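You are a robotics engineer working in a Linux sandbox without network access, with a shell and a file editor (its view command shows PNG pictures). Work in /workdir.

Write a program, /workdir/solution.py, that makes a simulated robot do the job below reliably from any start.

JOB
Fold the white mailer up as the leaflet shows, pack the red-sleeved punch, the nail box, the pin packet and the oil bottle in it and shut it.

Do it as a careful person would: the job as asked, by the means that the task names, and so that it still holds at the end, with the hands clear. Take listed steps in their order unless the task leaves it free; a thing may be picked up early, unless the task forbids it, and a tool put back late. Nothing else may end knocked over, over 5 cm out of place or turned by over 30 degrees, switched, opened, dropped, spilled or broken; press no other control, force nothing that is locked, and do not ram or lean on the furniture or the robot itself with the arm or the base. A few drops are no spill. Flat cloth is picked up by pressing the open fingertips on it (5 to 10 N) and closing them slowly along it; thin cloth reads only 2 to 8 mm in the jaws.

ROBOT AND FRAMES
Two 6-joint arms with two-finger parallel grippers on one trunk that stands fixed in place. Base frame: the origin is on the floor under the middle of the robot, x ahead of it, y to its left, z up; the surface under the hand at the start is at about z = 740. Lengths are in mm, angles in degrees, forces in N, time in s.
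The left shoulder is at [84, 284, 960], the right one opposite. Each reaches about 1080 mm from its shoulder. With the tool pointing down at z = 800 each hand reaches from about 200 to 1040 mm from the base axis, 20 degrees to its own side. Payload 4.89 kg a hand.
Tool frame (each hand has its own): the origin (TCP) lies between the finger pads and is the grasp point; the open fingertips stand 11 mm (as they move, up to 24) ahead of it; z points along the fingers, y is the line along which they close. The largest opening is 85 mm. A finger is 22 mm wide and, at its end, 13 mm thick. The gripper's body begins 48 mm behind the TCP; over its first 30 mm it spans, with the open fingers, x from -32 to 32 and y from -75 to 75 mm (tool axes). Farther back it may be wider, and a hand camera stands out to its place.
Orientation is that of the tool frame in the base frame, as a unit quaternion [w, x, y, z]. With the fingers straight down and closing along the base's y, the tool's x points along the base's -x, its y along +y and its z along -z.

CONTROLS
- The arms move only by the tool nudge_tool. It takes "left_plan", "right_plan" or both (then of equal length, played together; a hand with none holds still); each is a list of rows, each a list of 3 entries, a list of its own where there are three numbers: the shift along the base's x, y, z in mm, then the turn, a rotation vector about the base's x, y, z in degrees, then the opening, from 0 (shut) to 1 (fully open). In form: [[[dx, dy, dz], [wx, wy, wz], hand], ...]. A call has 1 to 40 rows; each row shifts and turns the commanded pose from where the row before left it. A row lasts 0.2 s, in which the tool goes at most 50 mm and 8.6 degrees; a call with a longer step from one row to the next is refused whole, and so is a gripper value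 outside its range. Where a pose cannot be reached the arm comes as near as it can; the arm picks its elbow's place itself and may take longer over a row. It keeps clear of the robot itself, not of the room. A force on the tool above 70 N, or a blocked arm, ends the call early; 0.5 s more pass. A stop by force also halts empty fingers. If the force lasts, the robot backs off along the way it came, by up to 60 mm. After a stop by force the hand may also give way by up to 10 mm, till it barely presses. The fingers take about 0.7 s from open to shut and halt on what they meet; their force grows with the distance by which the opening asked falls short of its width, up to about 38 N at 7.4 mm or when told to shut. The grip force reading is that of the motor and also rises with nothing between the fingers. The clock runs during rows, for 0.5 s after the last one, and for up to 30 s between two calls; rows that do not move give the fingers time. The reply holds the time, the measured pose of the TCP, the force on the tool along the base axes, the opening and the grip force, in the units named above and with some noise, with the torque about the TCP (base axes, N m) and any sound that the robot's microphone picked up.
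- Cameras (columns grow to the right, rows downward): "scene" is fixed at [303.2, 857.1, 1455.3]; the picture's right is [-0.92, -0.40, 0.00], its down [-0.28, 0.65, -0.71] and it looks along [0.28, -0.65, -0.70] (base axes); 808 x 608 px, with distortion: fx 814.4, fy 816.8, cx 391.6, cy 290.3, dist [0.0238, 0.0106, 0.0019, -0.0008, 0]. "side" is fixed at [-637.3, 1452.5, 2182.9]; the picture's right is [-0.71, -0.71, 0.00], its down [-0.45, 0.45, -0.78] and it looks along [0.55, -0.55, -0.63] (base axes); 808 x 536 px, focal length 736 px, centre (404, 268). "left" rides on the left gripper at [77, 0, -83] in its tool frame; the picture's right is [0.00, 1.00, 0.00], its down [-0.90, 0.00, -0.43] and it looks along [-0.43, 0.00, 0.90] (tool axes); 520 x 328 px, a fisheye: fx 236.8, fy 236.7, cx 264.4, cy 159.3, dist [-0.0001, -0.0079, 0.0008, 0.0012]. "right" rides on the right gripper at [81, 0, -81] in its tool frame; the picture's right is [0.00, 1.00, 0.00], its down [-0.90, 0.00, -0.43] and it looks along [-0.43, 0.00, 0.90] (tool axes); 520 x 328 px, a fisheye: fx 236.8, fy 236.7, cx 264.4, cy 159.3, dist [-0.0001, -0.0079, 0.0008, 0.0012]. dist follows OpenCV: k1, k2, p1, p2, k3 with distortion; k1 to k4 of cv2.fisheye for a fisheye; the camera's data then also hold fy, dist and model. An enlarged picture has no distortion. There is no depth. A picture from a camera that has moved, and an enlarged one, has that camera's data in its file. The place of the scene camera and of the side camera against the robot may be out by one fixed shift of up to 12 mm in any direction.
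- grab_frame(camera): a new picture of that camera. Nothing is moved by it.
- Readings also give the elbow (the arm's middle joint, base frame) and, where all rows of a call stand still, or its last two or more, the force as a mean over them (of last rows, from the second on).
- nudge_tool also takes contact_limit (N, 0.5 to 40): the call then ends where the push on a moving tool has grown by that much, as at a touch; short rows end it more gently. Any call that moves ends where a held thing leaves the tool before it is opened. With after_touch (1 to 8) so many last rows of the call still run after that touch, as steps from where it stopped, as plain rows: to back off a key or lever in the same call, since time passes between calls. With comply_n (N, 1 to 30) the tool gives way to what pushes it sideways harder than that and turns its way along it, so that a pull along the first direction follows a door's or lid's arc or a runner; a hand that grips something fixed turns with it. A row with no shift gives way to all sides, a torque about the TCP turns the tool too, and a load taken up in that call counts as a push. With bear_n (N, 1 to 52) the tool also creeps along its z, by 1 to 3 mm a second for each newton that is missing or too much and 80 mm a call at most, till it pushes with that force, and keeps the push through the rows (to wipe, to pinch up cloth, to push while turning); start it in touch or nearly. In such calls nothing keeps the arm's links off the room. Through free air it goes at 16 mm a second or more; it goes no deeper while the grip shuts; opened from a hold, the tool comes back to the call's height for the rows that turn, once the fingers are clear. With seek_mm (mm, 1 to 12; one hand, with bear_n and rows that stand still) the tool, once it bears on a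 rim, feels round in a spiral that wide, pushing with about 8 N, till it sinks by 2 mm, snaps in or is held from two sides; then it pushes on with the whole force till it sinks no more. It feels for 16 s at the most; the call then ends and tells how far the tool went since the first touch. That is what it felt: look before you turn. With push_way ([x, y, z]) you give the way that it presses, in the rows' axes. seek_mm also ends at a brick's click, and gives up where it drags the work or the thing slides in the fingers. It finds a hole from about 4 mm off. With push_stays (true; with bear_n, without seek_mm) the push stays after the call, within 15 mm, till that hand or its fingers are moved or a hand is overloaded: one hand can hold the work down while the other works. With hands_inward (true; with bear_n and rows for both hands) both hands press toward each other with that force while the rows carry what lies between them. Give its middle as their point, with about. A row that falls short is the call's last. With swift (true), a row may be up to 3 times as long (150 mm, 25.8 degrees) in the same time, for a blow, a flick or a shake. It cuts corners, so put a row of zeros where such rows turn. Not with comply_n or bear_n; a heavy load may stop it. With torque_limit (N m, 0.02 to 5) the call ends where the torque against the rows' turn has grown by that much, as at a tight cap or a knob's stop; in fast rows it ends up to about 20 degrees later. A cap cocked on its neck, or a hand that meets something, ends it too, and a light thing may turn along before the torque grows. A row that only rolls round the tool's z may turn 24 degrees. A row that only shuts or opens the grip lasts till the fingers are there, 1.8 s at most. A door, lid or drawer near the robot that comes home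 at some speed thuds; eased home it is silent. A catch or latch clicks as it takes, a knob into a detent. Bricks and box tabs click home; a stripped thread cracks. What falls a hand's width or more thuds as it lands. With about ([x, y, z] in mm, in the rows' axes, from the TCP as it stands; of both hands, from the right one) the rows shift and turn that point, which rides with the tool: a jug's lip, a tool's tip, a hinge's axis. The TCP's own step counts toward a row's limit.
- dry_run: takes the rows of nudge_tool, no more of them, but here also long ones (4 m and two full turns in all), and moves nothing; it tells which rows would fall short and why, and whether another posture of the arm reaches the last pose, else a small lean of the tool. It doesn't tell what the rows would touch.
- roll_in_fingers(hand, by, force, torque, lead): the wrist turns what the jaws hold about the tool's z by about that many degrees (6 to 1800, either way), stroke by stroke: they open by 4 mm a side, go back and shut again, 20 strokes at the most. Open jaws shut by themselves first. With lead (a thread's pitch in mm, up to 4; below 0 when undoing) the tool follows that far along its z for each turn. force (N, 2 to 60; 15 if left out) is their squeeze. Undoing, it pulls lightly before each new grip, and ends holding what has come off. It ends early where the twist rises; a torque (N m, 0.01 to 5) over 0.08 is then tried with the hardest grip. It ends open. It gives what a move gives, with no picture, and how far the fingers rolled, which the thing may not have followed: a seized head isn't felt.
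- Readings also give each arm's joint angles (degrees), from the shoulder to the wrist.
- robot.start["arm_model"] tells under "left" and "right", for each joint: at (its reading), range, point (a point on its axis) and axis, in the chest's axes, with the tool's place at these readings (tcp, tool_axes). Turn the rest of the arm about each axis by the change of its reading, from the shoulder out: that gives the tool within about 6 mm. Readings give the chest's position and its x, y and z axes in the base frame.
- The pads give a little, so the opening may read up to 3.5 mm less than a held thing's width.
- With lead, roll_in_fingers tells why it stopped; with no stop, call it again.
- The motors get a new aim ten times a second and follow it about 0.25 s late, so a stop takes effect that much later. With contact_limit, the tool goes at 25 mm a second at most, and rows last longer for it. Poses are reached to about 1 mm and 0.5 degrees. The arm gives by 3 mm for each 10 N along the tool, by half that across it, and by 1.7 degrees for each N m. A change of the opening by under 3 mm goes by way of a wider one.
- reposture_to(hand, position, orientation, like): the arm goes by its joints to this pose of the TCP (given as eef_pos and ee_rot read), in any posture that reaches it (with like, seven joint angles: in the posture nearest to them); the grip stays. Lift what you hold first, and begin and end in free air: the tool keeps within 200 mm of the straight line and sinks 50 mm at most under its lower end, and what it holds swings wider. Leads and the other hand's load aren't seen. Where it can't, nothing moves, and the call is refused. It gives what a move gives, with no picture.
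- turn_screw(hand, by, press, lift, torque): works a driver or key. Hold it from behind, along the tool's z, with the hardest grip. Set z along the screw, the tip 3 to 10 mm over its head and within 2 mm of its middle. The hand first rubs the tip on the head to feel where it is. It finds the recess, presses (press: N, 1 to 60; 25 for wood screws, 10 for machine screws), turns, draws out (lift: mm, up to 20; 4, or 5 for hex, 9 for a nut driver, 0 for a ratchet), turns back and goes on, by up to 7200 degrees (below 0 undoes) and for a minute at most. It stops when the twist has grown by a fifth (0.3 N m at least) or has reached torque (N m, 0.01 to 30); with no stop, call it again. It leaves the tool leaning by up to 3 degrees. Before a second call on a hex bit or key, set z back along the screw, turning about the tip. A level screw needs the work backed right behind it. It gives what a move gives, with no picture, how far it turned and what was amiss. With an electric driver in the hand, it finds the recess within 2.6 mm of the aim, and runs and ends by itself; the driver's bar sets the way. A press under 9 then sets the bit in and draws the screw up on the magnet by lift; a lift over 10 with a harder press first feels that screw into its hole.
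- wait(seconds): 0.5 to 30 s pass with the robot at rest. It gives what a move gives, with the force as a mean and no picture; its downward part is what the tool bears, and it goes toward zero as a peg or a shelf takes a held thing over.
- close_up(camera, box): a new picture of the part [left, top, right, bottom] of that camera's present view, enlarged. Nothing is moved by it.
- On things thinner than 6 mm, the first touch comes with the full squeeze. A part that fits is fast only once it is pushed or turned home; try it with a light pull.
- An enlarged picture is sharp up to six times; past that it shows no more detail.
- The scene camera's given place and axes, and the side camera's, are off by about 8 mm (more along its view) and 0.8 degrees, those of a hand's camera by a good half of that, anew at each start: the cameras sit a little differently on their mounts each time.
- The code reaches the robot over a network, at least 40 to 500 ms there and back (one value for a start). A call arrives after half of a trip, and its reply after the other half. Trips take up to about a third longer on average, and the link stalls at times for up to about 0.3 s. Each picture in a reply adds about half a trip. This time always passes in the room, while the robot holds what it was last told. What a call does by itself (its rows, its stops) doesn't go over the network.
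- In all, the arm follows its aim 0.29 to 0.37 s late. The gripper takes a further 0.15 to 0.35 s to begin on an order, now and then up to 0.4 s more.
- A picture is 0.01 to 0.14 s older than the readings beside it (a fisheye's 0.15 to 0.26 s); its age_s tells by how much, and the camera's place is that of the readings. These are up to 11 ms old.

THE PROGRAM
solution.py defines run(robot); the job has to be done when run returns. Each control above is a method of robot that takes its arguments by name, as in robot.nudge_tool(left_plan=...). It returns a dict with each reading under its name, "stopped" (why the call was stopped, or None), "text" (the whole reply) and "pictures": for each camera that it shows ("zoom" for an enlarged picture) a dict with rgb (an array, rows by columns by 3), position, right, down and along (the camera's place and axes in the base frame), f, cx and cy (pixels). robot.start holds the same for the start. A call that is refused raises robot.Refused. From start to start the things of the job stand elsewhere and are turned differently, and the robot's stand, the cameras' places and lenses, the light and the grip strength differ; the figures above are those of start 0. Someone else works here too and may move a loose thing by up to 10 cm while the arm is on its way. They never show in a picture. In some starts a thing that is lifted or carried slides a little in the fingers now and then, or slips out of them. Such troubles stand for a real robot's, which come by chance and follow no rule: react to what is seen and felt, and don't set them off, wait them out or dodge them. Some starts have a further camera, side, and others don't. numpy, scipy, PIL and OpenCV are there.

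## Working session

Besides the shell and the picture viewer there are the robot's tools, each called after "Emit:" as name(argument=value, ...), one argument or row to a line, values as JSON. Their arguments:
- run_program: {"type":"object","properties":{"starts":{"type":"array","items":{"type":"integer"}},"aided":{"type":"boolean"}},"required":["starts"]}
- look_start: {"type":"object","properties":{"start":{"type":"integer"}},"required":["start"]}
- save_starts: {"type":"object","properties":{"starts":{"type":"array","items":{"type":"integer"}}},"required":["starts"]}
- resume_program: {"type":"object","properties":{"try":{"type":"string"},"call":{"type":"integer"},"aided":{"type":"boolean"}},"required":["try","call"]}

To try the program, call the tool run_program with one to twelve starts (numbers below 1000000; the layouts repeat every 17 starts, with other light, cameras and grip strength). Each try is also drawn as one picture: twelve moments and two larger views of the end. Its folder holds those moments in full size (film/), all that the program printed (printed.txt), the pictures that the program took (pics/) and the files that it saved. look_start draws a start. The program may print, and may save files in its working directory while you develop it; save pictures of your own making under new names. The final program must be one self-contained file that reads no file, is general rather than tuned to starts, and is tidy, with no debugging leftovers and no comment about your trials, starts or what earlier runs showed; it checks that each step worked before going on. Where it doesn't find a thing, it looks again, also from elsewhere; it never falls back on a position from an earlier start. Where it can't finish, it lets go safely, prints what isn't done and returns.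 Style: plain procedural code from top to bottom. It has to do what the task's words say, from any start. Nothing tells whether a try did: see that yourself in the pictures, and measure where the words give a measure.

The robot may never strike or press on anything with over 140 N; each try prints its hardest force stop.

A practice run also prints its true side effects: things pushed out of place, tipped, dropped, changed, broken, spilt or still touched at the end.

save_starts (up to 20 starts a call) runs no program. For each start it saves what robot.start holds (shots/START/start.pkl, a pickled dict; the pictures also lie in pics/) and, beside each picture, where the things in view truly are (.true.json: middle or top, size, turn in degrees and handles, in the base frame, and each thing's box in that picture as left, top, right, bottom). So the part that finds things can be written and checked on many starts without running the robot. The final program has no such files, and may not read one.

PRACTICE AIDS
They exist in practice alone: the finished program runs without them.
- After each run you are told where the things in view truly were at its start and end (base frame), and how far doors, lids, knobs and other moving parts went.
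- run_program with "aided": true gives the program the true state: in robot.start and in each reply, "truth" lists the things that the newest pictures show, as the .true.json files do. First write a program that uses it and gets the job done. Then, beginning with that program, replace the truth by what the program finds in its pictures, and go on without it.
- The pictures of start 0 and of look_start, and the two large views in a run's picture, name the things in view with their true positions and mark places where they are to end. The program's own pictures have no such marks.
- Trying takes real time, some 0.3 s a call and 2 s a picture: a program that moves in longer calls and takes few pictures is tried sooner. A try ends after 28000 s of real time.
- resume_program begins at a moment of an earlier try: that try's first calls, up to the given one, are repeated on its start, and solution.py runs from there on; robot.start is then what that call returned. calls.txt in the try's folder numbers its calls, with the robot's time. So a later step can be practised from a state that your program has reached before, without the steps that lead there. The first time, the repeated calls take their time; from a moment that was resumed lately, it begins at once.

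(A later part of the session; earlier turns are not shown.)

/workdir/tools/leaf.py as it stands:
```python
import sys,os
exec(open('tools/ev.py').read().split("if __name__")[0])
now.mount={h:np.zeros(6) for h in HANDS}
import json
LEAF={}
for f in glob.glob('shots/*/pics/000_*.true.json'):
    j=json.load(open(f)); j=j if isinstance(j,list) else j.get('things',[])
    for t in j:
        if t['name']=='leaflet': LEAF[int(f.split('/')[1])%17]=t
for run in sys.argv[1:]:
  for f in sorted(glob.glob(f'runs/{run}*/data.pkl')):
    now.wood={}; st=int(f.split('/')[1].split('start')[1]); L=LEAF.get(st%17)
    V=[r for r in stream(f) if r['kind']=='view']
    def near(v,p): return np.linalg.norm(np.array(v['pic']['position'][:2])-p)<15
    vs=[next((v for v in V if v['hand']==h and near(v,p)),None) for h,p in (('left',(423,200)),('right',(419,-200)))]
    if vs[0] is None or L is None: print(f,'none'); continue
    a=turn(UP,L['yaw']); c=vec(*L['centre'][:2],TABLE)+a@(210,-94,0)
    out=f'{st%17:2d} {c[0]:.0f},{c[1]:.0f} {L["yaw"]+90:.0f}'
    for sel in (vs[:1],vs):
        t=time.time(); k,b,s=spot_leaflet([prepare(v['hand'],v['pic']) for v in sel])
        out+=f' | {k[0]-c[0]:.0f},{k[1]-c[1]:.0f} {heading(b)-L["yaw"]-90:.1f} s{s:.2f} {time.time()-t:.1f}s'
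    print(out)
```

```bash
cd /workdir && cat src/c_see.py
```

```text
# ---------------------------------------------------------------- pictures

def prepare(hand, picture):
    """A hand camera's picture with its colours taken relative to the table's wood."""
    rgb = picture['rgb'].astype(np.float32) + 3
    warmth = np.log(rgb[..., 0] / rgb[..., 2])
    warm = (warmth > 0.3) & (warmth < 0.9) & (rgb[..., 0] > 50)
    if warm.sum() > 8000 or hand not in now.wood:
        now.wood[hand] = np.median(rgb[warm], 0)
    rgb /= now.wood[hand]
    r, g, b = np.moveaxis(np.log(cv2.GaussianBlur(rgb, (0, 0), 0.7)), -1, 0)
    cool, green = b - r, g - (r + b) / 2
    return SimpleNamespace(
        hand=hand, lens=picture, slip=np.zeros(6), tint=rgb[..., 2] - rgb[..., 0],
        lit=np.maximum(r, b) > -0.7,
        wood=(abs(cool) < 0.17) & (abs(green) < 0.1) & (r > -0.9),
        grey=(cool > 0.17) & (cool < 0.6) & (abs(green) < 0.09) & (b > -0.45),
        card=(cool > 0.24) & (cool < 0.6) & (abs(green) < 0.09) & (b > -0.1),
        white=(cool > 0.24) & (cool < 0.6) & (abs(green) < 0.09) & (b > 0.4),
        red=(cool < -0.4) & (green < -0.35),
        yellow=(cool < -0.35) & (green > 0.12) & (r > -0.3),
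        blue=(cool > 0.66) & (b > 0.1) & (green > -0.1),
        green=(green > 0.2) & (cool > -0.1) & (cool < 0.8) & (g > -1.2))


def camera(view):
    """The camera's place and axes, corrected for how it sits on its mount."""
    lens = view.lens
    axes = np.stack([lens['right'], lens['down'], lens['along']], 1)
    error = now.mount[view.hand] + view.slip
    return lens['position'] + axes @ error[:3], axes @ spin(error[3:])


def bend(lens, angle):
    k, square = lens['dist'], angle * angle
    return angle * (1 + square * (k[0] + square * (k[1] + square * (k[2] + square * k[3]))))


def project(view, points):
    place, axes = camera(view)
    lens, d = view.lens, (points - place) @ axes
    r = np.hypot(d[..., 0], d[..., 1]) + 1e-9
    scale = bend(lens, np.minimum(np.arctan2(r, d[..., 2]), 1.5)) / r
    return d[..., :2] * scale[..., None] * (lens['f'], lens['fy']) + (lens['cx'], lens['cy'])


def back_project(view, pixels, z):
    """Where the rays through these pixels meet the level z."""
    place, axes = camera(view)
    lens = view.lens
    d = (pixels - (lens['cx'], lens['cy'])) / (lens['f'], lens['fy'])
    r = np.linalg.norm(d, axis=1, keepdims=True) + 1e-9
    angle = 2 * r - bend(lens, r)
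    rays = np.hstack([d / r * np.sin(angle), np.cos(angle)]) @ axes.T
    return place + rays * (z - place[2]) / np.minimum(rays[:, 2:], -0.05)


def lookup(image, pixels):
    """The image's values at the nearest pixels; zero outside it."""
    x, y = np.moveaxis(np.rint(pixels).astype(int), -1, 0)
    inside = (x >= 0) & (x < image.shape[1]) & (y >= 0) & (y < image.shape[0])
    return image[np.where(inside, y, 0), np.where(inside, x, 0)] * inside


# ---------------------------------------------------------------- the mailer's model

def cut_panels():
    """Each panel of the flat blank: its parent, a point on its crease, its way out and its outline."""
    def across(half):
        return half + [(-u, v) for u, v in half[::-1]]

    def along(half):
        return half + [(u, -v) for u, v in half[::-1]]

    corner = [(72 + 20 * cos(a), 268 + 20 * sin(a)) for a in range(0, 91, 30)]
    ear = [(104.8, 61), (158.8, 61), (158.8, 101), (135, 115.3), (104.8, 117.2)]
    wing = [(96.8, 122), (112, 126.3), (125.3, 137), (140.6, 156.8), (148, 170), (148, 209), (96.8, 227.5)]
    inner = [(175.9, 56), (233.4, 53), (233.4, 42), (235.4, 40), (235.4, 20), (233.4, 18)]
    panels = {
        'floor': (None, (0, 0), 0, across([(108.3, -59), (108.3, 59)])),
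        'front': ('floor', (0, -59), -90, across([(5, -110), (10.5, -119.2), (104.8, -119.2), (104.8, -59)])),
        'back': ('floor', (0, 59), 90, across([(104.8, 59), (104.8, 120)])),
        'lid': ('back', (0, 120), 90, across([(96.8, 120), (96.8, 235)])),
        'tuck': ('lid', (0, 235), 90, across([(92, 235)] + corner))}
    for s, name in ((1, 'right '), (-1, 'left ')):
        for part, parent, u, outline in (
                ('front ear', 'front', 104.8, [(u, -v) for u, v in ear]),
                ('back ear', 'back', 104.8, ear),
                ('wing', 'lid', 96.8, wing),
                ('outer', 'floor', 108.3, along([(108.3, 60.3), (169.1, 60.3)])),
                ('top', name + 'outer', 169.1, along([(169.1, 58), (175.9, 58)])),
                ('inner', name + 'top', 175.9, along(inner))):
            panels[name + part] = (parent, (s * u, 0), 90 - 90 * s, [(s * a, b) for a, b in outline])
    return panels


PANELS = cut_panels()


def rim(outline):
    """Points along an outline, on both faces of the card, with the outline's direction there."""
    points, ways = [], []
    for a, b in zip(np.array(outline, float), np.roll(outline, -1, 0)):
        count = int(np.ceil(np.linalg.norm(b - a) / 7))
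        points += [a + (b - a) * i / count for i in range(count)]
        ways += [unit(b - a) * (i > 0) for i in range(count)]
    return (np.vstack([np.c_[points, np.full(len(points), z)] for z in (0, CARD)]),
            np.vstack([np.c_[ways, np.zeros(len(ways))]] * 2))


RIMS = {name: rim(panel[3]) for name, panel in PANELS.items()}


def pose_mailer(box):
    """The rim points of the folded mailer in the base frame, and each crease's place, axis and panels."""
    frames, creases, points, ways, owners = {None: (box.axes, box.origin)}, {}, [], [], []
    for name, (parent, at, way, _) in PANELS.items():
        axes, origin = frames[parent]
        at, axis = vec(*at, CARD / 2), flat(way - 90)
        fold = turn(axis, box.folds.get(name, 0))
        frames[name] = axes @ fold, origin + axes @ (at - fold @ at)
        creases[name] = origin + axes @ at, axes @ axis, []
        above = name
        while above:
            creases[above][2].append(name)
            above = PANELS[above][0]
        points.append(RIMS[name][0] @ frames[name][0].T + frames[name][1])
        ways.append(RIMS[name][1] @ frames[name][0].T)
        owners += [name] * len(points[-1])
    return np.vstack(points), np.vstack(ways), np.array(owners), creases


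def silhouette(view, points, owners, zoom=1):
    mask = np.zeros(np.multiply(view.wood.shape, zoom), np.uint8)
    pixels = np.rint(((project(view, points) + 0.5) * zoom - 0.5) * 16).astype(np.int32)
    for name in PANELS:
        for face in np.split(pixels[owners == name], 2):
            cv2.fillPoly(mask, [face], 1, shift=4)
    return cv2.morphologyEx(mask, cv2.MORPH_CLOSE, np.ones((4 * zoom + 1,) * 2, np.uint8))


def outline_in(view, points, ways, owners):
    """The rim points on the mailer's outline in this view: their numbers, pixels, outward normals,
    and how far the outline shifts outward for each mm that they move."""
    mask = silhouette(view, points, owners, 3)
    pixels = project(view, points)
    along = project(view, points + ways) - pixels
    normals = unit(along[:, ::-1] * (1, -1) + 1e-9)
    ahead, behind = (lookup(mask, (pixels + d * normals) * 3 + 1) for d in (0.8, -0.8))
    normals *= np.where(ahead, -1, 1)[:, None]
    keep = np.flatnonzero((ahead != behind) & (np.linalg.norm(along, axis=1) > 0.1))
    pixels, normals = pixels[keep], normals[keep]
    gains = np.stack([((project(view, points[keep] + e) - pixels) * normals).sum(1) for e in np.eye(3)], 1)
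    return keep, pixels, normals, gains


def edge_offsets(view, pixels, normals, span):
    """How far along each normal the card gives way to wood, and whether it does so within the span."""
    steps = np.arange(-span - 3, span + 3.1, 0.5)
    line = (pixels[:, None] + steps[:, None] * normals[:, None]).astype(np.float32)
    tint = cv2.remap(view.tint, line[..., 0], line[..., 1], cv2.INTER_LINEAR)
    drop = cv2.GaussianBlur(tint[:, :-4] - tint[:, 4:], (7, 1), 1.2)[:, 3:-3]
    valid = lookup(view.card, line[:, 1:-11]) & lookup(view.wood, line[:, 11:-1])
    best = np.argmax(drop[:, 1:-1] * valid * np.exp(-(steps[6:-6] / span) ** 2 / 4), 1)
    before, at, after = (drop[np.arange(len(best)), best + i] for i in range(3))
    offsets = steps[6:-6][best] + np.clip((before - after) / np.minimum(before - 2 * at + after, -1e-6) / 4, -0.5, 0.5)
    return offsets, valid[np.arange(len(best)), best] & (at > 0.08)


def search_mailer(views, box, reach, swing, step):
    """Move the model to where, within this reach and swing, its outline best parts card from wood."""
    points, ways, owners, _ = pose_mailer(box)
    shifts = grid(np.arange(-reach, reach + 1, step), np.arange(-reach, reach + 1, step), [0])
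    yaws = np.arange(-swing, swing + 0.1, step / 3)
    scores = np.zeros((len(yaws), len(shifts)))
    for view in views:
        keep, _, _, gains = outline_in(view, points, ways, owners)
        few = slice(None, None, len(keep) // 70 + 1)
        edge, out = points[keep[few]] - box.origin, unit(gains[few] * (1, 1, 0)) * step
        for i, yaw in enumerate(yaws):
            inner, outer = (project(view, (edge + d) @ turn(UP, yaw).T + box.origin + shifts[:, None])
                            for d in (-out, out))
            card, wood = lookup(view.card, inner), lookup(view.wood, outer)
            scores[i] += (card & wood).sum(1) - lookup(view.wood, inner).sum(1)
    i, j = np.unravel_index(scores.argmax(), scores.shape)
    box.origin, box.axes = box.origin + shifts[j], turn(UP, yaws[i]) @ box.axes


def search_folds(views, box, expected):
    """Turn each of these creases, and the next one with it, to where the model covers most card and least wood.

    A crease leaves its expected angle only as far as the pictures speak for that.
    """
    def worth_of(view):
        height, breadth = view.wood.shape
        behind = back_project(view, grid(range(height), range(breadth))[:, ::-1], TABLE)
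        over_table = now.inland[cells(behind)].reshape(height, breadth) > 10
        return (view.white | view.grey & over_table) * 1.2 - view.wood * 0.8 - 0.2

    worths, names = [worth_of(view) for view in views], list(expected)
    box.folds = {**expected, **box.folds}

    def score(folds):
        points, _, owners, _ = pose_mailer(SimpleNamespace(origin=box.origin, axes=box.axes, folds=folds))
        return (sum((silhouette(view, points, owners) * worth).sum() for view, worth in zip(views, worths))
                - 3 * sum(abs(folds[name] - expected[name]) for name in names))

    for name in names:
        options = [{**box.folds, name: angle, child: next_angle} for child in names if PANELS[child][0] == name
                   for angle, next_angle in grid(range(0, 91, 15), range(0, 91, 15))]
        box.folds = max([box.folds] + options, key=score)
    for name in names * 2:
        box.folds = max([box.folds] + [{**box.folds, name: angle} for angle in (expected[name], *range(0, 100, 8))], key=score)


def fit_mailer(views, box, loose, rise=0.5, learn=False):
    """Fit the model's pose and its loose creases (name: how unsure) to its outline in the views.

    rise tells how far its floor may be off the table. With learn, the cameras' mounts are fitted too.
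    Returns the share of the outline that is seen where it should be, and how unsure the pose stays.
    """
    first, count = dict(box.folds), 6 + len(loose)
    mount = [3, 3, 3, 0.005, 0.005, 0.005]
    unsure = np.concatenate([[50, 50, rise, rise / 130, rise / 130, 0.5], np.radians(list(loose.values())),
                             np.multiply(mount * 2, 1 if learn else 1e-4)]
                            + [np.multiply(mount, 0.25 if now.calibrated or learn else 1)] * len(views))
    for span in (10, 8, 6, 4, 3, 2, 2, 2):
        points, ways, owners, creases = pose_mailer(box)
        state = np.concatenate([[0, 0, box.origin[2] - TABLE, -box.axes[1, 2], box.axes[0, 2], 0],
                                [np.radians(box.folds.get(n, 0) - first.get(n, 0)) for n in loose]]
                               + [now.mount[hand] * learn for hand in HANDS] + [view.slip for view in views])
        matrix, pull, hits, shown = np.diag(unsure ** -2.0), -state / unsure ** 2, 0, 1
        for k, view in enumerate(views):
            keep, pixels, normals, gains = outline_in(view, points, ways, owners)
            if not len(keep):
                continue
            offsets, found = edge_offsets(view, pixels, normals, span)
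            at, (place, axes) = points[keep], camera(view)
            slopes = np.zeros((len(keep), len(unsure)))
            slopes[:, :6] = np.c_[gains, np.cross(at - box.origin, gains)]
            for j, name in enumerate(loose):
                pivot, axis, moved = creases[name]
                slopes[:, 6 + j] = np.cross(at - pivot, gains) @ axis * np.isin(owners[keep], moved)
            for block in (HANDS.index(view.hand), 2 + k):
                slopes[:, count + 6 * block:][:, :6] = -np.c_[gains @ axes, np.cross(at - place, gains) @ axes]
            weights = found / (1 + (offsets / (span / 4)) ** 2) / (span / 2.5) ** 2
            matrix += slopes.T @ (slopes * weights[:, None])
            pull += slopes.T @ (offsets * weights)
            hits += (found & (abs(offsets) < 1.2)).sum()
            inner, outer = pixels - 3 * normals, pixels + 3 * normals
            shown += (lookup(view.wood, inner) | lookup(view.card, inner) & lookup(view.wood, outer) | found).sum()
        change = np.linalg.solve(matrix, pull)
        box.origin, box.axes = box.origin + change[:3], spin(change[3:6]) @ box.axes
        for name, angle in zip(loose, np.degrees(change[6:count])):
            box.folds[name] = box.folds.get(name, 0) + angle
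        for held, part in zip([now.mount[hand] for hand in HANDS] + [view.slip for view in views],
                              change[count:].reshape(-1, 6)):
            held += part
    spread = np.sqrt(np.diag(np.linalg.inv(matrix)))
    return hits / shown, max(spread[0], spread[1], spread[5] * 100)


# ---------------------------------------------------------------- the things to pack

THINGS = {
    'punch': ('red', (60, 32, 32)),
    'nail box': ('yellow', (70, 42, 22)),
    'pin packet': ('blue', (55, 36, 18)),
    'oil bottle': ('white', (50, 31, 18))}


def blobs(mask, least):
    """The outlines of a mask's patches."""
    mask = cv2.morphologyEx(mask.astype(np.uint8), cv2.MORPH_CLOSE, np.ones((3, 3), np.uint8))
    outlines = cv2.findContours(mask, cv2.RETR_EXTERNAL, cv2.CHAIN_APPROX_NONE)[0]
    return [outline[:, 0].astype(float) for outline in outlines if len(outline) >= least]


def match_block(view, outline, size, level, rounded):
    """Fit a block of this size, lying on any face at this level, to an outline in the picture."""
    ways, yaws, best = np.arange(0, 180, 7.5), np.arange(180.0), None
    rays = np.stack([cos(ways), sin(ways)])
    for order in ((0, 1, 2), (0, 2, 1), (1, 2, 0))[:1 if rounded else 3]:
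        length, width, height = (size[i] for i in order)
        points = back_project(view, outline, TABLE + level + height / 2)
        low, high = (points[:, :2] @ rays).min(0), (points[:, :2] @ rays).max(0)
        sight = points.mean(0) - camera(view)[0]
        ends, sides = length * abs(cos(ways - yaws[:, None])), width * abs(sin(ways - yaws[:, None]))
        slant = abs(sight[:2] @ rays / sight[2]) * height
        misses = high - low - ends - (np.hypot(sides, slant) if rounded else sides + slant)
        misfits = np.hypot(misses.std(1), 0.4 * misses.mean(1)) + 1.5 * (height > size[2])
        if best is None or misfits.min() < best.misfit:
            centre = vec(*np.linalg.lstsq(rays.T, (low + high) / 2, rcond=None)[0], points[0, 2])
            best = SimpleNamespace(centre=centre, way=flat(yaws[misfits.argmin()]), misfit=misfits.min(),
                                   size=(length, width, height), distance=np.linalg.norm(sight))
    return best


def spot_thing(name, views, near=None):
    """The best match for a thing on the table in these views, or None. Its way points to the shaft or the nozzle."""
    colour, size = THINGS[name]
    found = []
    for view in views:
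        mask, nozzles = getattr(view, colour), None
        if name == 'oil bottle':
            points, _, owners, _ = pose_mailer(now.box)
            mask = mask & (cv2.dilate(silhouette(view, points, owners), np.ones((5, 5), np.uint8)) == 0)
            nozzles = [back_project(view, outline, TABLE + 9).mean(0) for outline in blobs(view.green, 3)]
        for outline in blobs(mask, 16):
            thing = match_block(view, outline, size, 6 * (name == 'punch'), name == 'punch')
            if name == 'punch':
                ends = [lookup(view.wood, project(view, thing.centre + np.outer(s * np.arange(45, 95, 3), thing.way)))
                        for s in (1, -1)]
                thing.way *= 1 if ends[0].sum() < ends[1].sum() else -1
            if nozzles is not None:
                own = [n - thing.centre for n in nozzles if np.linalg.norm(n - thing.centre) < 48]
                if not own:
                    continue
                thing.way *= 1 if own[0] @ thing.way > 0 else -1
            x, y, _ = thing.centre
            if thing.misfit < 6 and (x > 320 and abs(y) < 610 if near is None else np.linalg.norm(thing.centre - near) < 160):
                found.append(thing)
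    for thing in found:
        thing.witnesses = sum(np.linalg.norm(other.centre - thing.centre) < 9 for other in found)
    return min((thing for thing in found if near is not None or thing.witnesses > 1), default=None,
               key=lambda thing: thing.misfit + thing.distance / 150 - thing.witnesses)




# ---------------------------------------------------------------- the leaflet's stand

LEAFLET_WIDTH, LEAFLET_LEAN = 420, 27.5


def spot_leaflet(views):
    """The leaflet's front right corner, the way to its back, and the share of its outline that is seen there."""
    def outline(out):
        slope = vec(sin(LEAFLET_LEAN), 0, cos(LEAFLET_LEAN))
        return np.vstack([grid([-out], range(10, LEAFLET_WIDTH, 25), [0]) if out > 0 else
                          grid([0], range(10, LEAFLET_WIDTH, 25), [0]) - out * slope]
                         + [np.outer(range(10, 130, 12), slope) + (0, y, 0) for y in (-out, LEAFLET_WIDTH + out)])

    corner, yaw = vec(780, 200, TABLE), 0
    for step, count in ((12, 15), (3, 5)):
        steps = step * np.arange(-count, count + 1)
        corners, yaws = corner + grid(steps, steps, [0]), yaw + step * np.arange(-5, 6) / 4
        scores = np.zeros((len(yaws), len(corners)))
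        for view in views:
            for i, angle in enumerate(yaws):
                inner, outer = (project(view, corners[:, None] + outline(out) @ turn(UP, angle).T)
                                for out in (-step - 2, step + 2))
                scores[i] += (lookup(view.grey, inner) & lookup(view.wood, outer)).mean(1) - lookup(view.wood, inner).mean(1)
        i, j = np.unravel_index(scores.argmax(), scores.shape)
        corner, yaw = corners[j], yaws[i]
    return corner, flat(yaw), scores.max() / len(views)
```

```bash
cd /workdir && cat src/d_look.py src/h_plan.py src/i_run.py
```

```text
# ---------------------------------------------------------------- looking
# A station is the place of the TCP and the roll of the upright tool.

STATIONS = ({'left': (500, 200, 1120, 0), 'right': (500, -200, 1120, 0)},
            {'left': (450, 480, 1100, 0), 'right': (680, -150, 1100, 0)},
            {'left': (640, 300, 1130, 0), 'right': (470, -420, 1100, 0)})


def go_to(stations):
    move({hand: over(hand, (within_reach(hand, vec(*place), rolled(roll)), rolled(roll), FULL, 1), 300) + [stay(3)]
          for hand, (*place, roll) in stations.items()})


def snap(hand):
    return prepare(hand, now.robot.grab_frame(camera=hand)['pictures'][hand])


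def look(stations):
    attempt(go_to, stations)
    return [snap(hand) for hand in stations]


def beside_mailer(roll=0):
    x, y, _ = now.origin + (45 * now.axes[:, 1] if angle_of('back') < 15 else 0) - (40 * cos(roll), 0, 0)
    return {'left': (x, y + 190, 1045, -roll), 'right': (x, y - 190, 1045, roll)}


def find_blank(views=None):
    """Find the flat blank in these views, or else in new ones."""
    for stations in STATIONS[:1] + STATIONS:
        views = views or look(stations)
        now.box = SimpleNamespace(origin=vec(640, 0, TABLE), axes=np.eye(3), folds={})
        search_mailer(views[1:], now.box, 300, 180, 15)
        search_mailer(views, now.box, 18, 6, 6)
        if fit_mailer(views, now.box, {}, rise=6)[0] > 0.7:
            set_frame(now.box.origin, heading(now.box.axes[:, 0]))
            return views
        views = None
    raise Trouble('the mailer was not found')


def calibrate():
    """Learn how the hand cameras sit on their mounts from the flat blank, seen with the tools rolled three ways."""
    box = now.box
    for least in (0.95, 0.92, 0.88, 0.84, 0.8):
        x, y, _ = now.origin + 45 * now.axes[:, 1]
        views = [view for roll, z in ((-80, 1060), (80, 1060), (0, 1130))
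                 for view in look({'left': (x, y + 140, z, roll), 'right': (x, y - 140, z, roll)})]
        box.origin, box.axes = now.origin, now.axes
        search_mailer(views[-2:], box, 120, 24, 12)
        search_mailer(views[-2:], box, 12, 4, 4)
        for rise in (0.5, 4):
            share, _ = fit_mailer(views, box, {'back': 1, 'lid': 1, 'tuck': 1}, rise, learn=True)
            now.origin, now.axes = box.origin, box.axes
            if share > least:
                now.calibrated = True
                return views
    raise Trouble('the blank was not seen clearly')


def look_at_mailer(worked=()):
    """Fit the mailer's model to new pictures. The creases just worked on may stand at any angle."""
    box, views, expected = now.box, [], {name: angle_of(name) for name in worked}
    box.origin, box.axes = now.origin, now.axes
    for roll, reach, swing, step, least in ((0, 12, 4, 4, 0.77), (70, 42, 12, 6, 0.66), (0, 135, 36, 9, 0.6),
                                            (70, 135, 36, 9, 0.55)):
        views = (views if roll else []) + look(beside_mailer(roll))
        search_mailer(views, box, reach, swing, step)
        search_folds(views, box, expected)
        share, unsure = fit_mailer(views, box, {name: 8 if name in worked else 2 for name in list(PANELS)[1:]})
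        if share > least and unsure < 1.5:
            set_frame(box.origin, heading(box.axes[:, 0]))
            return views
    raise Trouble('the mailer was not seen clearly')


def find_thing(name, views):
    """Find a thing in these views, or else in more of them."""
    for stations in STATIONS + STATIONS[:1]:
        thing = spot_thing(name, views)
        if thing:
            return thing
        views = views + look(stations)
    raise Trouble(f'the {name} was not found')


# ---------------------------------------------------------------- room on the table

CELL = 5
CELLS = grid(np.arange(100, 1200, CELL), np.arange(-850, 950, CELL), [TABLE]).reshape(220, -1, 3)
LEVELS = np.array([8, 24, 42, 60, *range(80, 301, 20), 900], np.float32)


def cells(points):
    index = np.rint((points[..., :2] - CELLS[0, 0, :2]) / CELL).astype(np.int32)
    return np.clip(index[..., 0], 0, CELLS.shape[0] - 1), np.clip(index[..., 1], 0, CELLS.shape[1] - 1)


def distance_from(mask):
    return cv2.distanceTransform((mask == 0).astype(np.uint8), cv2.DIST_L2, 5).clip(0, 400) * CELL


def raised(heights, points, height):
    """A height map with a block of this height standing over the points."""
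    block = np.zeros_like(heights)
    cv2.fillConvexPoly(block, cv2.convexHull(np.stack(cells(points)[::-1], -1)), float(height))
    return np.maximum(heights, block)


def footprint(name, thing):
    """Points over a thing's footprint; the punch's takes in its shaft and its rest."""
    length, across, ahead = (176, 54, 27) if name == 'punch' else (*thing.size[:2], 0)
    if name == 'oil bottle':
        length, ahead = 72, 10
    local = grid(np.linspace(-length / 2, length / 2, 5) + ahead, (-across / 2, across / 2))
    return thing.centre + local @ np.stack([thing.way, np.cross(UP, thing.way)])


def with_things(heights, without=None):
    for name, thing in now.things.items():
        if name != without:
            heights = raised(heights, footprint(name, thing), thing.size[2] + 6 * (name == 'punch'))
    return heights


def with_mailer(heights, box):
    points, _, owners, _ = pose_mailer(box)
    for name in PANELS:
        heights = raised(heights, points[owners == name], max(CARD, points[owners == name, 2].max() - TABLE))
    return heights


def map_table(views):
    """Whatever is not wood, mailer or thing is an obstacle; white ones rise backward like the leaflet.

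    Behind the table stands a wall.
    """
    def count(masks):
        return sum(lookup(mask, project(view, CELLS)).astype(int) for view, mask in zip(views, masks))

    def solid(mask, size):
        return cv2.morphologyEx(mask.astype(np.uint8), cv2.MORPH_OPEN, np.ones((size, size), np.uint8)) > 0

    def largest(mask):
        _, labels, stats, _ = cv2.connectedComponentsWithStats(mask.astype(np.uint8))
        return labels == 1 + np.argmax([*stats[1:, cv2.CC_STAT_AREA], 0])

    wood, shown = count([view.wood for view in views]), count([view.lit for view in views])
    white, empty = count([view.card for view in views]) > 0.55 * shown, np.zeros(wood.shape, np.float32)
    bare, blank = wood > 0.55 * shown, with_mailer(empty, now.box) > 0
    now.inland = distance_from(raised(empty, CELLS[largest(solid(bare | blank, 5)) & solid(bare, 3)], 1) == 0)
    known = distance_from(with_mailer(with_things(empty), now.box)) < 12
    taken = solid(np.maximum.accumulate(now.inland > 15, 0) & (wood == 0) & ~known, 3)
    depth = np.cumsum(taken, 0)
    depth -= np.maximum.accumulate(depth * ~taken, 0)
    least = np.where(distance_from(white) < 25, 20, 85)
    now.fixed = (np.clip(1.5 * CELL * depth, least, 280) * taken).astype(np.float32)
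    now.fixed[np.flatnonzero(now.inland.any(1))[-1] + 1:] = LEVELS[-1]


def field_of(heights):
    """For each level, how far each cell is from what stands that high."""
    return np.stack([distance_from(heights > low) for low in [0, *LEVELS[:-1]]], -1)


def obstacles(without=None):
    return field_of(with_mailer(with_things(now.fixed, without), now.box))


def gap(field, points):
    return np.hypot(field[cells(points)], np.maximum(points[..., 2:].astype(np.float32) - TABLE - LEVELS, 0)).min(-1)


def hand_balls(hand, place, axes, opening):
    """The middles and radii of balls that cover the hand and the wrist, and the arm's strain."""
    opening = np.asarray(opening, float)
    half, reach = opening / 2, finger_reach(opening)
    parts = [(0, s * y, z, r) for s in (1, -1) for y, z, r in ((half + 5, reach - 10, 11), (half + 16, reach - 50, 16), (56, -72, 23))]
    parts += [(0, 0, -75, 34), (0, 0, -140, 45), (78, 0, -88, 28)]
    local = np.stack([np.stack(np.broadcast_arrays(*part, opening), -1) for part in parts], -2)
    strain, _, wrist = posture(hand, place, axes)
    middles = place[..., None, :] + local[..., :3] @ np.swapaxes(axes, -1, -2)
    return np.concatenate([middles, wrist], -2), np.array([part[3] for part in parts] + [58] * 3), strain


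def pose_cost(hand, field, place, axes, opening, margin=20):
    """How far the hand comes within the margin of an obstacle, or the arm is past its easy range."""
    middles, radii, strain = hand_balls(hand, place, axes, opening)
    return np.maximum((margin + radii - gap(field, middles)).max(-1), strain)


def path_cost(costs):
    return costs.max(-1) + 3 * costs.mean(-1)


def rehearse(steps, place, folds):
    """The poses of each hand and the mailer's points in these steps at this place. Nothing moves."""
    kept = dict(now.aim), now.box, now.origin, now.axes
    set_frame(place, -90)
    now.box = SimpleNamespace(origin=now.origin, axes=now.axes, folds=dict(folds))
    now.rehearsal, points = {hand: [] for hand in HANDS}, []
    go_to(beside_mailer())
    now.rehearsal = {hand: [] for hand in HANDS}
    for step, arguments, _ in steps:
        points.append(pose_mailer(now.box)[0][::3])
        step(*arguments)
        go_to(beside_mailer())
    result = SimpleNamespace(hands={hand: [np.array(part) for part in zip(*poses[::2])] for hand, poses in now.rehearsal.items()},
                             mailer=np.unique(np.vstack(points), axis=0), box=now.box)
    (now.aim, now.box, now.origin, now.axes), now.rehearsal = kept, None
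    return result


def choose_place(steps, folds, wish):
    """The place nearest to the wished one at which these steps keep clear of what must not be moved."""
    trial = rehearse(steps, wish, folds)
    field = field_of(raised(now.fixed, footprint('punch', now.things['punch']), 38))

    def cost(shift):
        floor = trial.box.origin + shift + grid((-60, 60), (-110, 110), [0])
        return (sum(path_cost(pose_cost(hand, field, place + shift, axes, opening, 25))
                    for hand, (place, axes, opening) in trial.hands.items())
                + path_cost(np.maximum(25 - gap(field, trial.mailer + shift), 0))
                + 3 * max(0, 15 - now.inland[cells(floor)].min()) + np.linalg.norm(shift * (2, 1, 0)) / 40)

    best = np.zeros(3)
    for step, count in ((30, 8), (10, 2)):
        best = min(best + step * grid(range(-2, 3), range(-count, count + 1), [0]), key=cost)
    return wish + best[:2]


def clear_the_way(trials):
    """Move aside each small thing that lies where the work will go on, or where it would be hard to pick up."""
    busy = np.zeros(now.fixed.shape, np.uint8)
    for trial in trials:
        balls = [hand_balls(hand, *poses)[:2] for hand, poses in trial.hands.items()] + [(trial.mailer, 8)]
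        for middles, radii in balls:
            radii = np.broadcast_to(radii, middles.shape[:-1])
            low = middles[..., 2] - radii < TABLE + 36
            for x, y, radius in zip(*cells(middles[low]), radii[low]):
                cv2.circle(busy, (int(y), int(x)), int(np.ceil(radius / CELL)), 1, -1)
    room = distance_from(busy)
    for name in sorted(list(THINGS)[1:], key=lambda name: -now.things[name].centre[1]):
        for _ in range(3):
            thing, here = now.things[name], obstacles(without=name)
            later = field_of(with_mailer(with_things(now.fixed, name), trials[-1].box))
            others = np.array([other.centre for other in now.things.values() if other is not thing])

            def cost(centres, way, spare):
                points = footprint(name, SimpleNamespace(centre=centres[:, None], way=way, size=thing.size))
                tips = centres * (1, 1, 0) + (TABLE + 8) * UP
                grips = [pose_cost('left', later, *tip_at(tips, leaning(18, s * way), thing.size[1] + 24)[:3], spare) for s in (1, -1)]
                return np.maximum(spare - room[cells(points)].min(-1), 0) + np.minimum(*grips), points

            if cost(thing.centre[None], thing.way, 8)[0][0] < 1:
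                break
            centres, options = grid(range(400, 820, 15), range(0, 720, 15), [thing.centre[2]]), []
            for way in map(flat, range(0, 180, 30)):
                costs, points = cost(centres, way, 30)
                apart = np.linalg.norm(centres[:, None] - others, axis=-1).min(-1)
                costs += (np.maximum(25 - here[cells(points)][..., 0].min(-1), 0) + np.maximum(100 - apart, 0)
                          + 3 * np.maximum(25 - now.inland[cells(points)].min(-1), 0)
                          + np.linalg.norm(centres - thing.centre, axis=-1) / 100)
                options.append((costs.min(), centres[costs.argmin()], way))
            if attempt(shift_thing, name, *min(options, key=lambda option: option[0])[1:]):
                break
        else:
            raise Trouble(f'the {name} could not be moved aside')


def move_blank(routes, height):
    """Carry the blank at this height along the cheapest route, with the hand and the slots that suit it best.

    A route is an extra cost and the poses (x, y, yaw) that the blank passes through.
    """
    field, options, grips = field_of(with_things(now.fixed)), [], {}
    blank = pose_mailer(SimpleNamespace(origin=0.6 * height * UP, axes=np.eye(3), folds={}))[0][::8]
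    for side in (1, -1):
        work_on(side)
        grip, axes, _, _ = at_slots(height)
        grips[side] = now.axes.T @ (grip - now.origin), now.axes.T @ axes
    for extra, poses in routes:
        poses = np.array([(*now.origin[:2], heading(now.axes[:, 0])), *poses])
        path = np.vstack([np.linspace(a, b, int(np.linalg.norm((b - a) / (25, 25, 6))) + 2) for a, b in zip(poses, poses[1:])])
        turns = spin(np.outer(np.radians(path[:, 2]), UP))
        origins = path * (1, 1, 0) + TABLE * UP
        extra += path_cost(np.maximum(30 - gap(field, origins[:, None] + blank @ turns.swapaxes(1, 2)), 0).max(-1)) + len(path) / 10
        options += [(extra + 2 * path_cost(pose_cost(hand, field, origins + turns @ grip, turns @ axes, 36)), hand, side, path)
                    for hand in HANDS for side, (grip, axes) in grips.items()]
    _, hand, side, path = min(options, key=lambda option: option[0])
    park(HANDS[hand == 'left'])
    work_on(side)
    pinch_slots(hand)
    way = [at_slots(height, rows=6)]
    for x, y, yaw in path:
        set_frame((x, y), yaw)
        way.append(at_slots(height))
    move({hand: way + [stay(2), at_slots(min(12, height), rows=6), at_slots(5, rows=2)]}, step=25, swing=6.5)
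    let_go(hand, 48, 60)


def slide_blank_off():
    move_blank([(0, [(*(now.origin + 110 * flat(way))[:2], heading(now.axes[:, 0]))]) for way in range(0, 360, 15)], 9)


def bring_blank(place):
    """Bring the blank to its place with the front wall toward the robot; if it lies far out, in two goes."""
    yaw = heading(now.axes[:, 0])
    turned = yaw + wrap(-90 - yaw)
    routes = [(0, [(*via, yaw), (*via, goal), (*place, goal)])
              for via in [now.origin[:2], place, *grid(range(420, 701, 70), range(-200, 151, 70))]
              for goal in (turned - 360, turned, turned + 360) if abs(goal - yaw) < 330]
    move_blank(routes + [(60, [(*via, yaw)]) for via in grid((560, 620), (-100, -30, 40))], 75)


# ---------------------------------------------------------------- the job
# A step comes with its arguments and the least angles at which it must leave its creases.

FIRST_FOLDS = (
    (start_walls, (), {'front': 15, 'back': 15}),
    (stand_walls, (), {'front': 70, 'back': 70}),
    (fold_ears, (1,), {'right front ear': 45, 'right back ear': 45}),
    (fold_ears, (-1,), {'left front ear': 45, 'left back ear': 45}),
    (raise_side, (-1,), {'left outer': 32, 'left top': -20, 'back': 60}))
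LAST_FOLDS = (
    (raise_side, (1,), {'right outer': 32, 'right top': -20, 'back': 60}),
    (roll_side, (-1,), {'left outer': 80, 'left top': 20, 'left inner': 60, 'back': 60}),
    (roll_side, (1,), {'right outer': 80, 'right top': 20, 'right inner': 60}))
SHUTTING = (
    (fold_wings, (), {'lid': 22, 'left wing': 70, 'right wing': 70}),
    (shut_lid, (), {'lid': 70, 'tuck': 70}))


def work_through(steps):
    """Do each step and look at what it did; try again where it fell short."""
    for step, arguments, least in steps:
        for _ in range(4):
            attempt(step, *arguments)
            look_at_mailer(least)
            short = [name for name, angle in least.items() if angle_of(name) < angle]
            if not short:
                break
        else:
            raise Trouble(f'not folded far enough: {", ".join(short)}')


def take_to(place, carry):
    """Carry the mailer until it is seen at its place."""
    for _ in range(6):
        if np.linalg.norm(now.origin[:2] - place) < 15 and abs(wrap(heading(now.axes[:, 0]) + 90)) < 5:
            return
        attempt(carry, place)
        look_at_mailer()
    raise Trouble('the mailer could not be brought to its place')


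def survey():
    views = calibrate() + look(STATIONS[0]) + look(STATIONS[1])
    now.things = {name: find_thing(name, views) for name in THINGS}
    map_table(views)


def free_blank():
    """Slide the blank out from anything that it lies against, so that it can be lifted."""
    for least in (25, 15, 10, 10):
        survey()
        if distance_from((now.fixed > 0) & (now.fixed < LEVELS[-1]))[cells(pose_mailer(now.box)[0])].min() > least:
            return
        attempt(slide_blank_off)
    raise Trouble('the blank is caught')


def make_room():
    """Choose where to fold the first side, where the last and where to pack, and clear these places."""
    first = choose_place(FIRST_FOLDS, {}, vec(570, -20))
    trials = [rehearse(FIRST_FOLDS, first, {})]
    second = choose_place(LAST_FOLDS, trials[0].box.folds, first)
    trials.append(rehearse(((carry_tray, (second,), {}),) + LAST_FOLDS, first, trials[0].box.folds))
    packing = tuple((put_in, (HANDS[name == 'punch'], name, 1), {}) for name in THINGS) + SHUTTING
    third = choose_place(packing, trials[1].box.folds, vec(590, min(second[1], 30)))
    trials.append(rehearse(((carry_tray, (third,), {}),) + packing, second, trials[1].box.folds))
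    trials[2].box.folds = trials[1].box.folds
    trials[2].box.origin = vec(*third, TABLE)
    clear_the_way(trials)
    return first, second, third


def run(robot):
    vars(now).update(robot=robot, reply=robot.start, held={}, clicks=0, rehearsal=None, wood={}, calibrated=False,
                     mount={hand: np.zeros(6) for hand in HANDS}, side=1, things={})
    now.aim = {hand: (*measured(hand), min(FULL, width(hand))) for hand in HANDS}
    undone = ['folding the mailer', *(f'packing the {name}' for name in THINGS), 'shutting the lid']
    try:
        find_blank([prepare(hand, robot.start['pictures'][hand]) for hand in HANDS])
        free_blank()
        first, second, third = make_room()
        look_at_mailer()
        take_to(first, bring_blank)
        work_through(FIRST_FOLDS)
        take_to(second, carry_tray)
        work_through(LAST_FOLDS)
        undone.pop(0)
        take_to(third, carry_tray)
        for name in THINGS:
            pack(name)
            undone.pop(0)
        work_through(SHUTTING)
        print('The mailer is folded, packed and shut.')
    except Trouble as trouble:
        withdraw()
        print(f'Stopped because {trouble}. Not done: {", ".join(undone)}.')
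```

```bash
cd /workdir && cat e/leaf.py; cat src/dev.py
```

```text
def init(robot):
    vars(now).update(robot=robot, reply=robot.start, held={}, clicks=0, rehearsal=None, wood={}, calibrated=False,
                     mount={hand: np.zeros(6) for hand in HANDS}, side=1, things={})
    now.aim = {hand: (*measured(hand), min(FULL, width(hand))) for hand in HANDS}
def corner():
    L = DEV.T['leaflet']; a = turn(UP, L['yaw'])
    return vec(*L['centre'][:2], TABLE) + a @ (210, -96.5, 0), a
def zoom(hand, point, half=45):
    v = prepare(hand, now.robot.grab_frame(camera=hand)['pictures'][hand]); x, y = project(v, point)
    now.robot.close_up(camera=hand, box=[int(b) for b in (max(0, x - half), max(0, y - .7 * half), min(520, x + half), min(328, y + .7 * half))])
def real_run(robot):
    init(robot); robot.grab_frame(camera='scene')
    c, a = corner()
    back, side = a[:, 1], a[:, 0]
    e, n = back * sin(27.5) + UP * cos(27.5), -back * cos(27.5) + UP * sin(27.5)
    axes = pointing(e, -side * cos(20) - e * sin(20))
    def at_board(depth, opening, rows=1): return tip_at(c + e * 65 - side * depth, axes, opening, rows)
    lax = leaning(25, -back - 0.3 * side)
    def tip(z): return tip_at(c - 14 * back - 8 * side + z * UP, lax, 0)
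    move({'right': over('right', at_board(-50, 50), 170), 'left': over('left', tip(50), 170)})
    move({'right': [at_board(26, 50, 3), at_board(26, 0, 5), stay(2)]})
    log('grip', width('right'), fm(force('right')), fm(force('left')))
    def state(d):
        m = DEV.T['white mailer']
        log(d, 'R', fm(force('right')), width('right'), 'L', fm(force('left')), 'M', fm(m['centre']), m['yaw'], *[f"{k}:{fm(DEV.T[k]['centre'])}" for k in ('left inner wall', 'lid', 'leaflet') if k in DEV.T and DEV.T[k]['t'] == DEV.t])
    move({'left': [tip(18)]}, contact_limit=5); state('L')
    lift = 0
    for d in range(22):
        by = float(np.clip((12 - force('left')[2]) * 0.5, 0, 5)) * (lift < 45); lift += by
        try: move({'right': [shifted('right', by * UP, 3), stay(12)]})
        except Trouble as t: log(t)
        state(f'{lift:.0f}')
    robot.grab_frame(camera='left'); robot.grab_frame(camera='right'); scene_shot(300)
def withdraw(): scene_shot(300)


# DEV
import zlib, base64, pickle, builtins, sys, time, traceback, copy
DEV = SimpleNamespace(T={}, n=0, data=[], scene=None, t=0, truth=False, extra=False, shots=True, stop=None, probe=())
TN = {'front': 'front wall', 'back': 'back wall', 'lid': 'lid', 'tuck': 'tuck flap'}
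for _s in ('left ', 'right '):
    TN.update({_s + a: _s + b for a, b in (('front ear', 'front ear'), ('back ear', 'back ear'), ('wing', 'lid wing'), ('outer', 'outer wall'), ('top', 'wall top'), ('inner', 'inner wall'))})
ab = lambda n: ''.join(w[0] for w in n.split()) if ' ' in n else n[:2]
def log(*a):
    with open('log.txt', 'a') as f: f.write(f'{DEV.n} {DEV.t:.0f}s ' + ' '.join(str(x) for x in a) + '\n')
def print(*a): log('PRINT', *a); builtins.print(*a)
def fm(v, d=0): return ','.join(f'{x:.{d}f}' for x in v)
def probe(s, pt):
    if DEV.scene is None: DEV.scene = s.r.grab_frame(camera='scene')['pictures']['scene']
    c = DEV.scene; d = now.origin + now.axes @ pt[:3] - c['position']; z = d @ c['along']; t = DEV.t
    x, y, w = c['cx'] + c['f'] * (d @ c['right']) / z, c['cy'] + c['f'] * (d @ c['down']) / z, c['f'] * pt[3] / z
    s.note(dict(s.r.close_up(camera='scene', box=[int(b) for b in (x - w, y - .75 * w, x + w, y + .75 * w)]), t=t))
class Proxy:
    def __init__(s, r): s.r = r; s.start = r.start; s.Refused = r.Refused; s.note(r.start)
    def note(s, r):
        DEV.t = r.get('t', DEV.t)
        for t in r.get('truth') or []: DEV.T[t['name'].replace('white mailer ', '').replace('red-sleeved ', '')] = dict(t, t=DEV.t)
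    def __getattr__(s, k):
        def call(**kw):
            r = getattr(s.r, k)(**kw); DEV.n += 1; s.note(r)
            if k == 'nudge_tool':
                for pt in DEV.probe: probe(s, pt)
                f = sys._getframe(); names = []
                while f: names.append(f'{f.f_code.co_name}:{f.f_lineno}'); f = f.f_back
                at_ = '<'.join(n for n in names[2:5] if not n.startswith(('<', 'dev_')))
                extra = [l[:150] for l in r['text'].split('\n') if not re.match(r"(t:|(left|right)(_| joints allow)|chest|stops so far|stopped|hardest press|$)", l)]
                if r['stopped'] or extra: log('   *', at_, str(r['stopped'] or '')[11:80], *extra)
                with open('trace.txt', 'a') as f:
                    o = f'{DEV.n} {at_}'
                    for h in HANDS:
                        w, x, y, z = r[h + '_ee_rot']; R = Rotation.from_quat([x, y, z, w]).as_matrix(); B, O = getattr(now, 'axes', np.eye(3)), getattr(now, 'origin', 0)
                        o += f" |{h[0].upper() if h + '_plan' in kw else h[0]} {fm(B.T @ (r[h + '_eef_pos'] + R[:, 2] * finger_reach(min(85, r[h + '_width'])) - O))} w{r[h + '_width']} F{fm(B.T @ r[h + '_contact_force'])}"
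                    m = DEV.T.get('white mailer')
                    if m: o += f" M{fm(B.T @ (m['centre'] - O * np.ones(3)))} y{m['yaw']:.0f} t{m['tilt']} " + ' '.join(f"{ab(n)}{DEV.T[t]['now']:.0f}" for n, t in TN.items() if t in DEV.T and DEV.T[t]['t'] == DEV.t and abs(DEV.T[t]['now']) > 2)
                    f.write(o + '\n')
            return r
        return call
def scene_shot(half=230):
    if not DEV.shots: return
    if DEV.scene is None: DEV.scene = now.robot.grab_frame(camera='scene')['pictures']['scene']
    c = DEV.scene; d = getattr(now, 'origin', vec(600, 0, 740)) + 60 * UP - c['position']; z = d @ c['along']
    x, y, w = c['cx'] + c['f'] * (d @ c['right']) / z, c['cy'] + c['f'] * (d @ c['down']) / z, c['f'] * half / z; H, W = c['rgb'].shape[:2]
    try: now.robot.close_up(camera='scene', box=[int(b) for b in (max(0, x - w), max(0, y - .75 * w), min(W, x + w), min(H, y + .75 * w))])
    except Exception as e: log('no shot', e)
def true_box():
    m = DEV.T.get('white mailer')
    return m and SimpleNamespace(origin=vec(*m['centre'][:2], TABLE), axes=turn(UP, m['yaw']), folds={n: DEV.T[t]['now'] for n, t in TN.items() if t in DEV.T})
def report(tag, worked=()):
    t, b = true_box(), now.box
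    s = f"{tag} at {fm(b.origin[:2])} {heading(b.axes[:, 0]):.1f}"
    if t:
        s += f" err {fm(t.axes.T @ (b.origin - t.origin) * (1, 1, 1), 1)} {wrap(heading(b.axes[:, 0]) - heading(t.axes[:, 0])):.1f}"
        s += ' ' + ' '.join(f"{ab(n)}={b.folds.get(n, 0):.0f}/{t.folds[n]:.0f}" for n in t.folds if n in worked or abs(b.folds.get(n, 0) - t.folds[n]) > 6)
    else: s += ' ' + ' '.join(f"{ab(n)}={b.folds.get(n, 0):.0f}" for n in worked)
    log(s, ' '.join(DEV.fits)); DEV.fits = []
DEV.fits = []
def hook(name):
    def deco(g):
        f = globals()[name]
        def dev_call(*a, **k): return f(*a, **k) if now.rehearsal is not None else g(f, *a, **k)
        dev_call.__name__ = name; globals()[name] = dev_call
    return deco
def dump():
    with open('data.pkl', 'ab') as f:
        while DEV.data: pickle.dump(DEV.data.pop(0), f)
def plain(o): return {k: copy.deepcopy(v) for k, v in vars(o).items()}
@hook('fit_mailer')
def dev_fit(f, *a, **k):
    r = f(*a, **k); DEV.fits.append(f'[{r[0]:.2f} {r[1]:.1f}]'); return r
@hook('snap')
def dev_snap(f, hand):
    v = f(hand); DEV.data.append(dict(kind='view', n=DEV.n, hand=hand, pic=v.lens, T=copy.deepcopy(DEV.T), t=DEV.t)); return v
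@hook('look_at_mailer')
def dev_look(f, worked=()):
    prior = plain(now.box); prior.update(origin=now.origin, axes=now.axes)
    DEV.data.append(dict(kind='look', n=DEV.n, prior=prior, worked=list(worked), mount=copy.deepcopy(now.mount)))
    if DEV.truth:
        views = look(beside_mailer(0)); box = now.box; box.origin, box.axes = now.origin, now.axes
        search_mailer(views, box, 12, 4, 4); search_folds(views, box, list(worked)); fit_mailer(views, box, {n: 8 if n in worked else 2 for n in list(PANELS)[1:]})
        if DEV.extra: look(beside_mailer(70))
        scene_shot(); report('look', worked); now.box = true_box(); set_frame(now.box.origin, heading(now.box.axes[:, 0])); dump(); return views
    try: views = f(worked)
    finally: report('look', worked); dump()
    keep_state()
    return views
@hook('find_blank')
def dev_find(f, views=None):
    try: return f(views)
    finally: report('find'); dump()
@hook('calibrate')
def dev_cal(f):
    DEV.data.append(dict(kind='calibrate', n=DEV.n))
    try: return f()
    finally: report('calibrate'); dump()
def thing_err(name, t):
    T = DEV.T.get(name); s = f'{name} {fm(t.centre[:2])} m{t.misfit:.1f} h{t.size[2]}'
    return s + (f" err {fm((turn(UP, T['yaw']).T @ (t.centre - T['centre']))[:2] + ({'punch': 27, 'oil bottle': 10}.get(name, 0), 0), 1)} {wrap(heading(t.way) - T['yaw']):.0f}" if T else '')
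@hook('spot_thing')
def dev_spot(f, name, views, near=None):
    t = f(name, views, near)
    if t is None or near is not None: log('  spot', thing_err(name, t) if t else name + ' NONE')
    return t
@hook('map_table')
def dev_map(f, views):
    f(views); log('things', ' | '.join(thing_err(n, t) for n, t in now.things.items()))
    DEV.data.append(dict(kind='map', fixed=now.fixed, inland=now.inland, things={n: plain(t) for n, t in now.things.items()}, box=plain(now.box))); dump()
@hook('choose_place')
def dev_place(f, *a):
    v = f(*a); log('place', fm(v)); return v
@hook('shift_thing')
def dev_shift(f, *a):
    log('shift', a[0], fm(a[1][:2]), f'{heading(a[2]):.0f}'); f(*a)
@hook('withdraw')
def dev_withdraw(f):
    scene_shot(); f()
@hook('is_in_tray')
def dev_in(f, name, views):
    v = f(name, views); T = DEV.T.get(name)
    log('in tray', name, v, f"{fm(now.axes.T @ (T['centre'] - now.origin))} y{T['yaw']} t{T['tilt']}" if T else ''); return v
@hook('make_room')
def dev_room(f):
    DEV.places = f(); return DEV.places
def keep_state():
    d = {k: copy.deepcopy(v) for k, v in vars(now).items() if k in ('mount', 'wood', 'calibrated', 'fixed', 'inland', 'origin', 'axes', 'side')}
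    d.update(box=plain(now.box), things={n: plain(t) for n, t in now.things.items()}, places=getattr(DEV, 'places', None))
    with open('states.pkl', 'ab') as f: pickle.dump((DEV.n, zlib.compress(pickle.dumps(d))), f)
def restore(robot, blob, n):
    d = pickle.loads(zlib.decompress(base64.b85decode(blob))); DEV.n = n; DEV.places = d.pop('places')
    vars(now).update(robot=robot, reply=robot.start, held={}, clicks=0, rehearsal=None, **d)
    now.box = SimpleNamespace(**now.box); now.things = {n: SimpleNamespace(**t) for n, t in now.things.items()}
    now.aim = {hand: (*measured(hand), min(FULL, width(hand))) for hand in HANDS}
    return DEV.places
real_run = run
def run(robot):
    try: real_run(Proxy(robot))
    except Trouble as e: print('STOP', e); withdraw()
    except Exception: log(traceback.format_exc()[-900:]); builtins.print('CRASH')
    dump()
```

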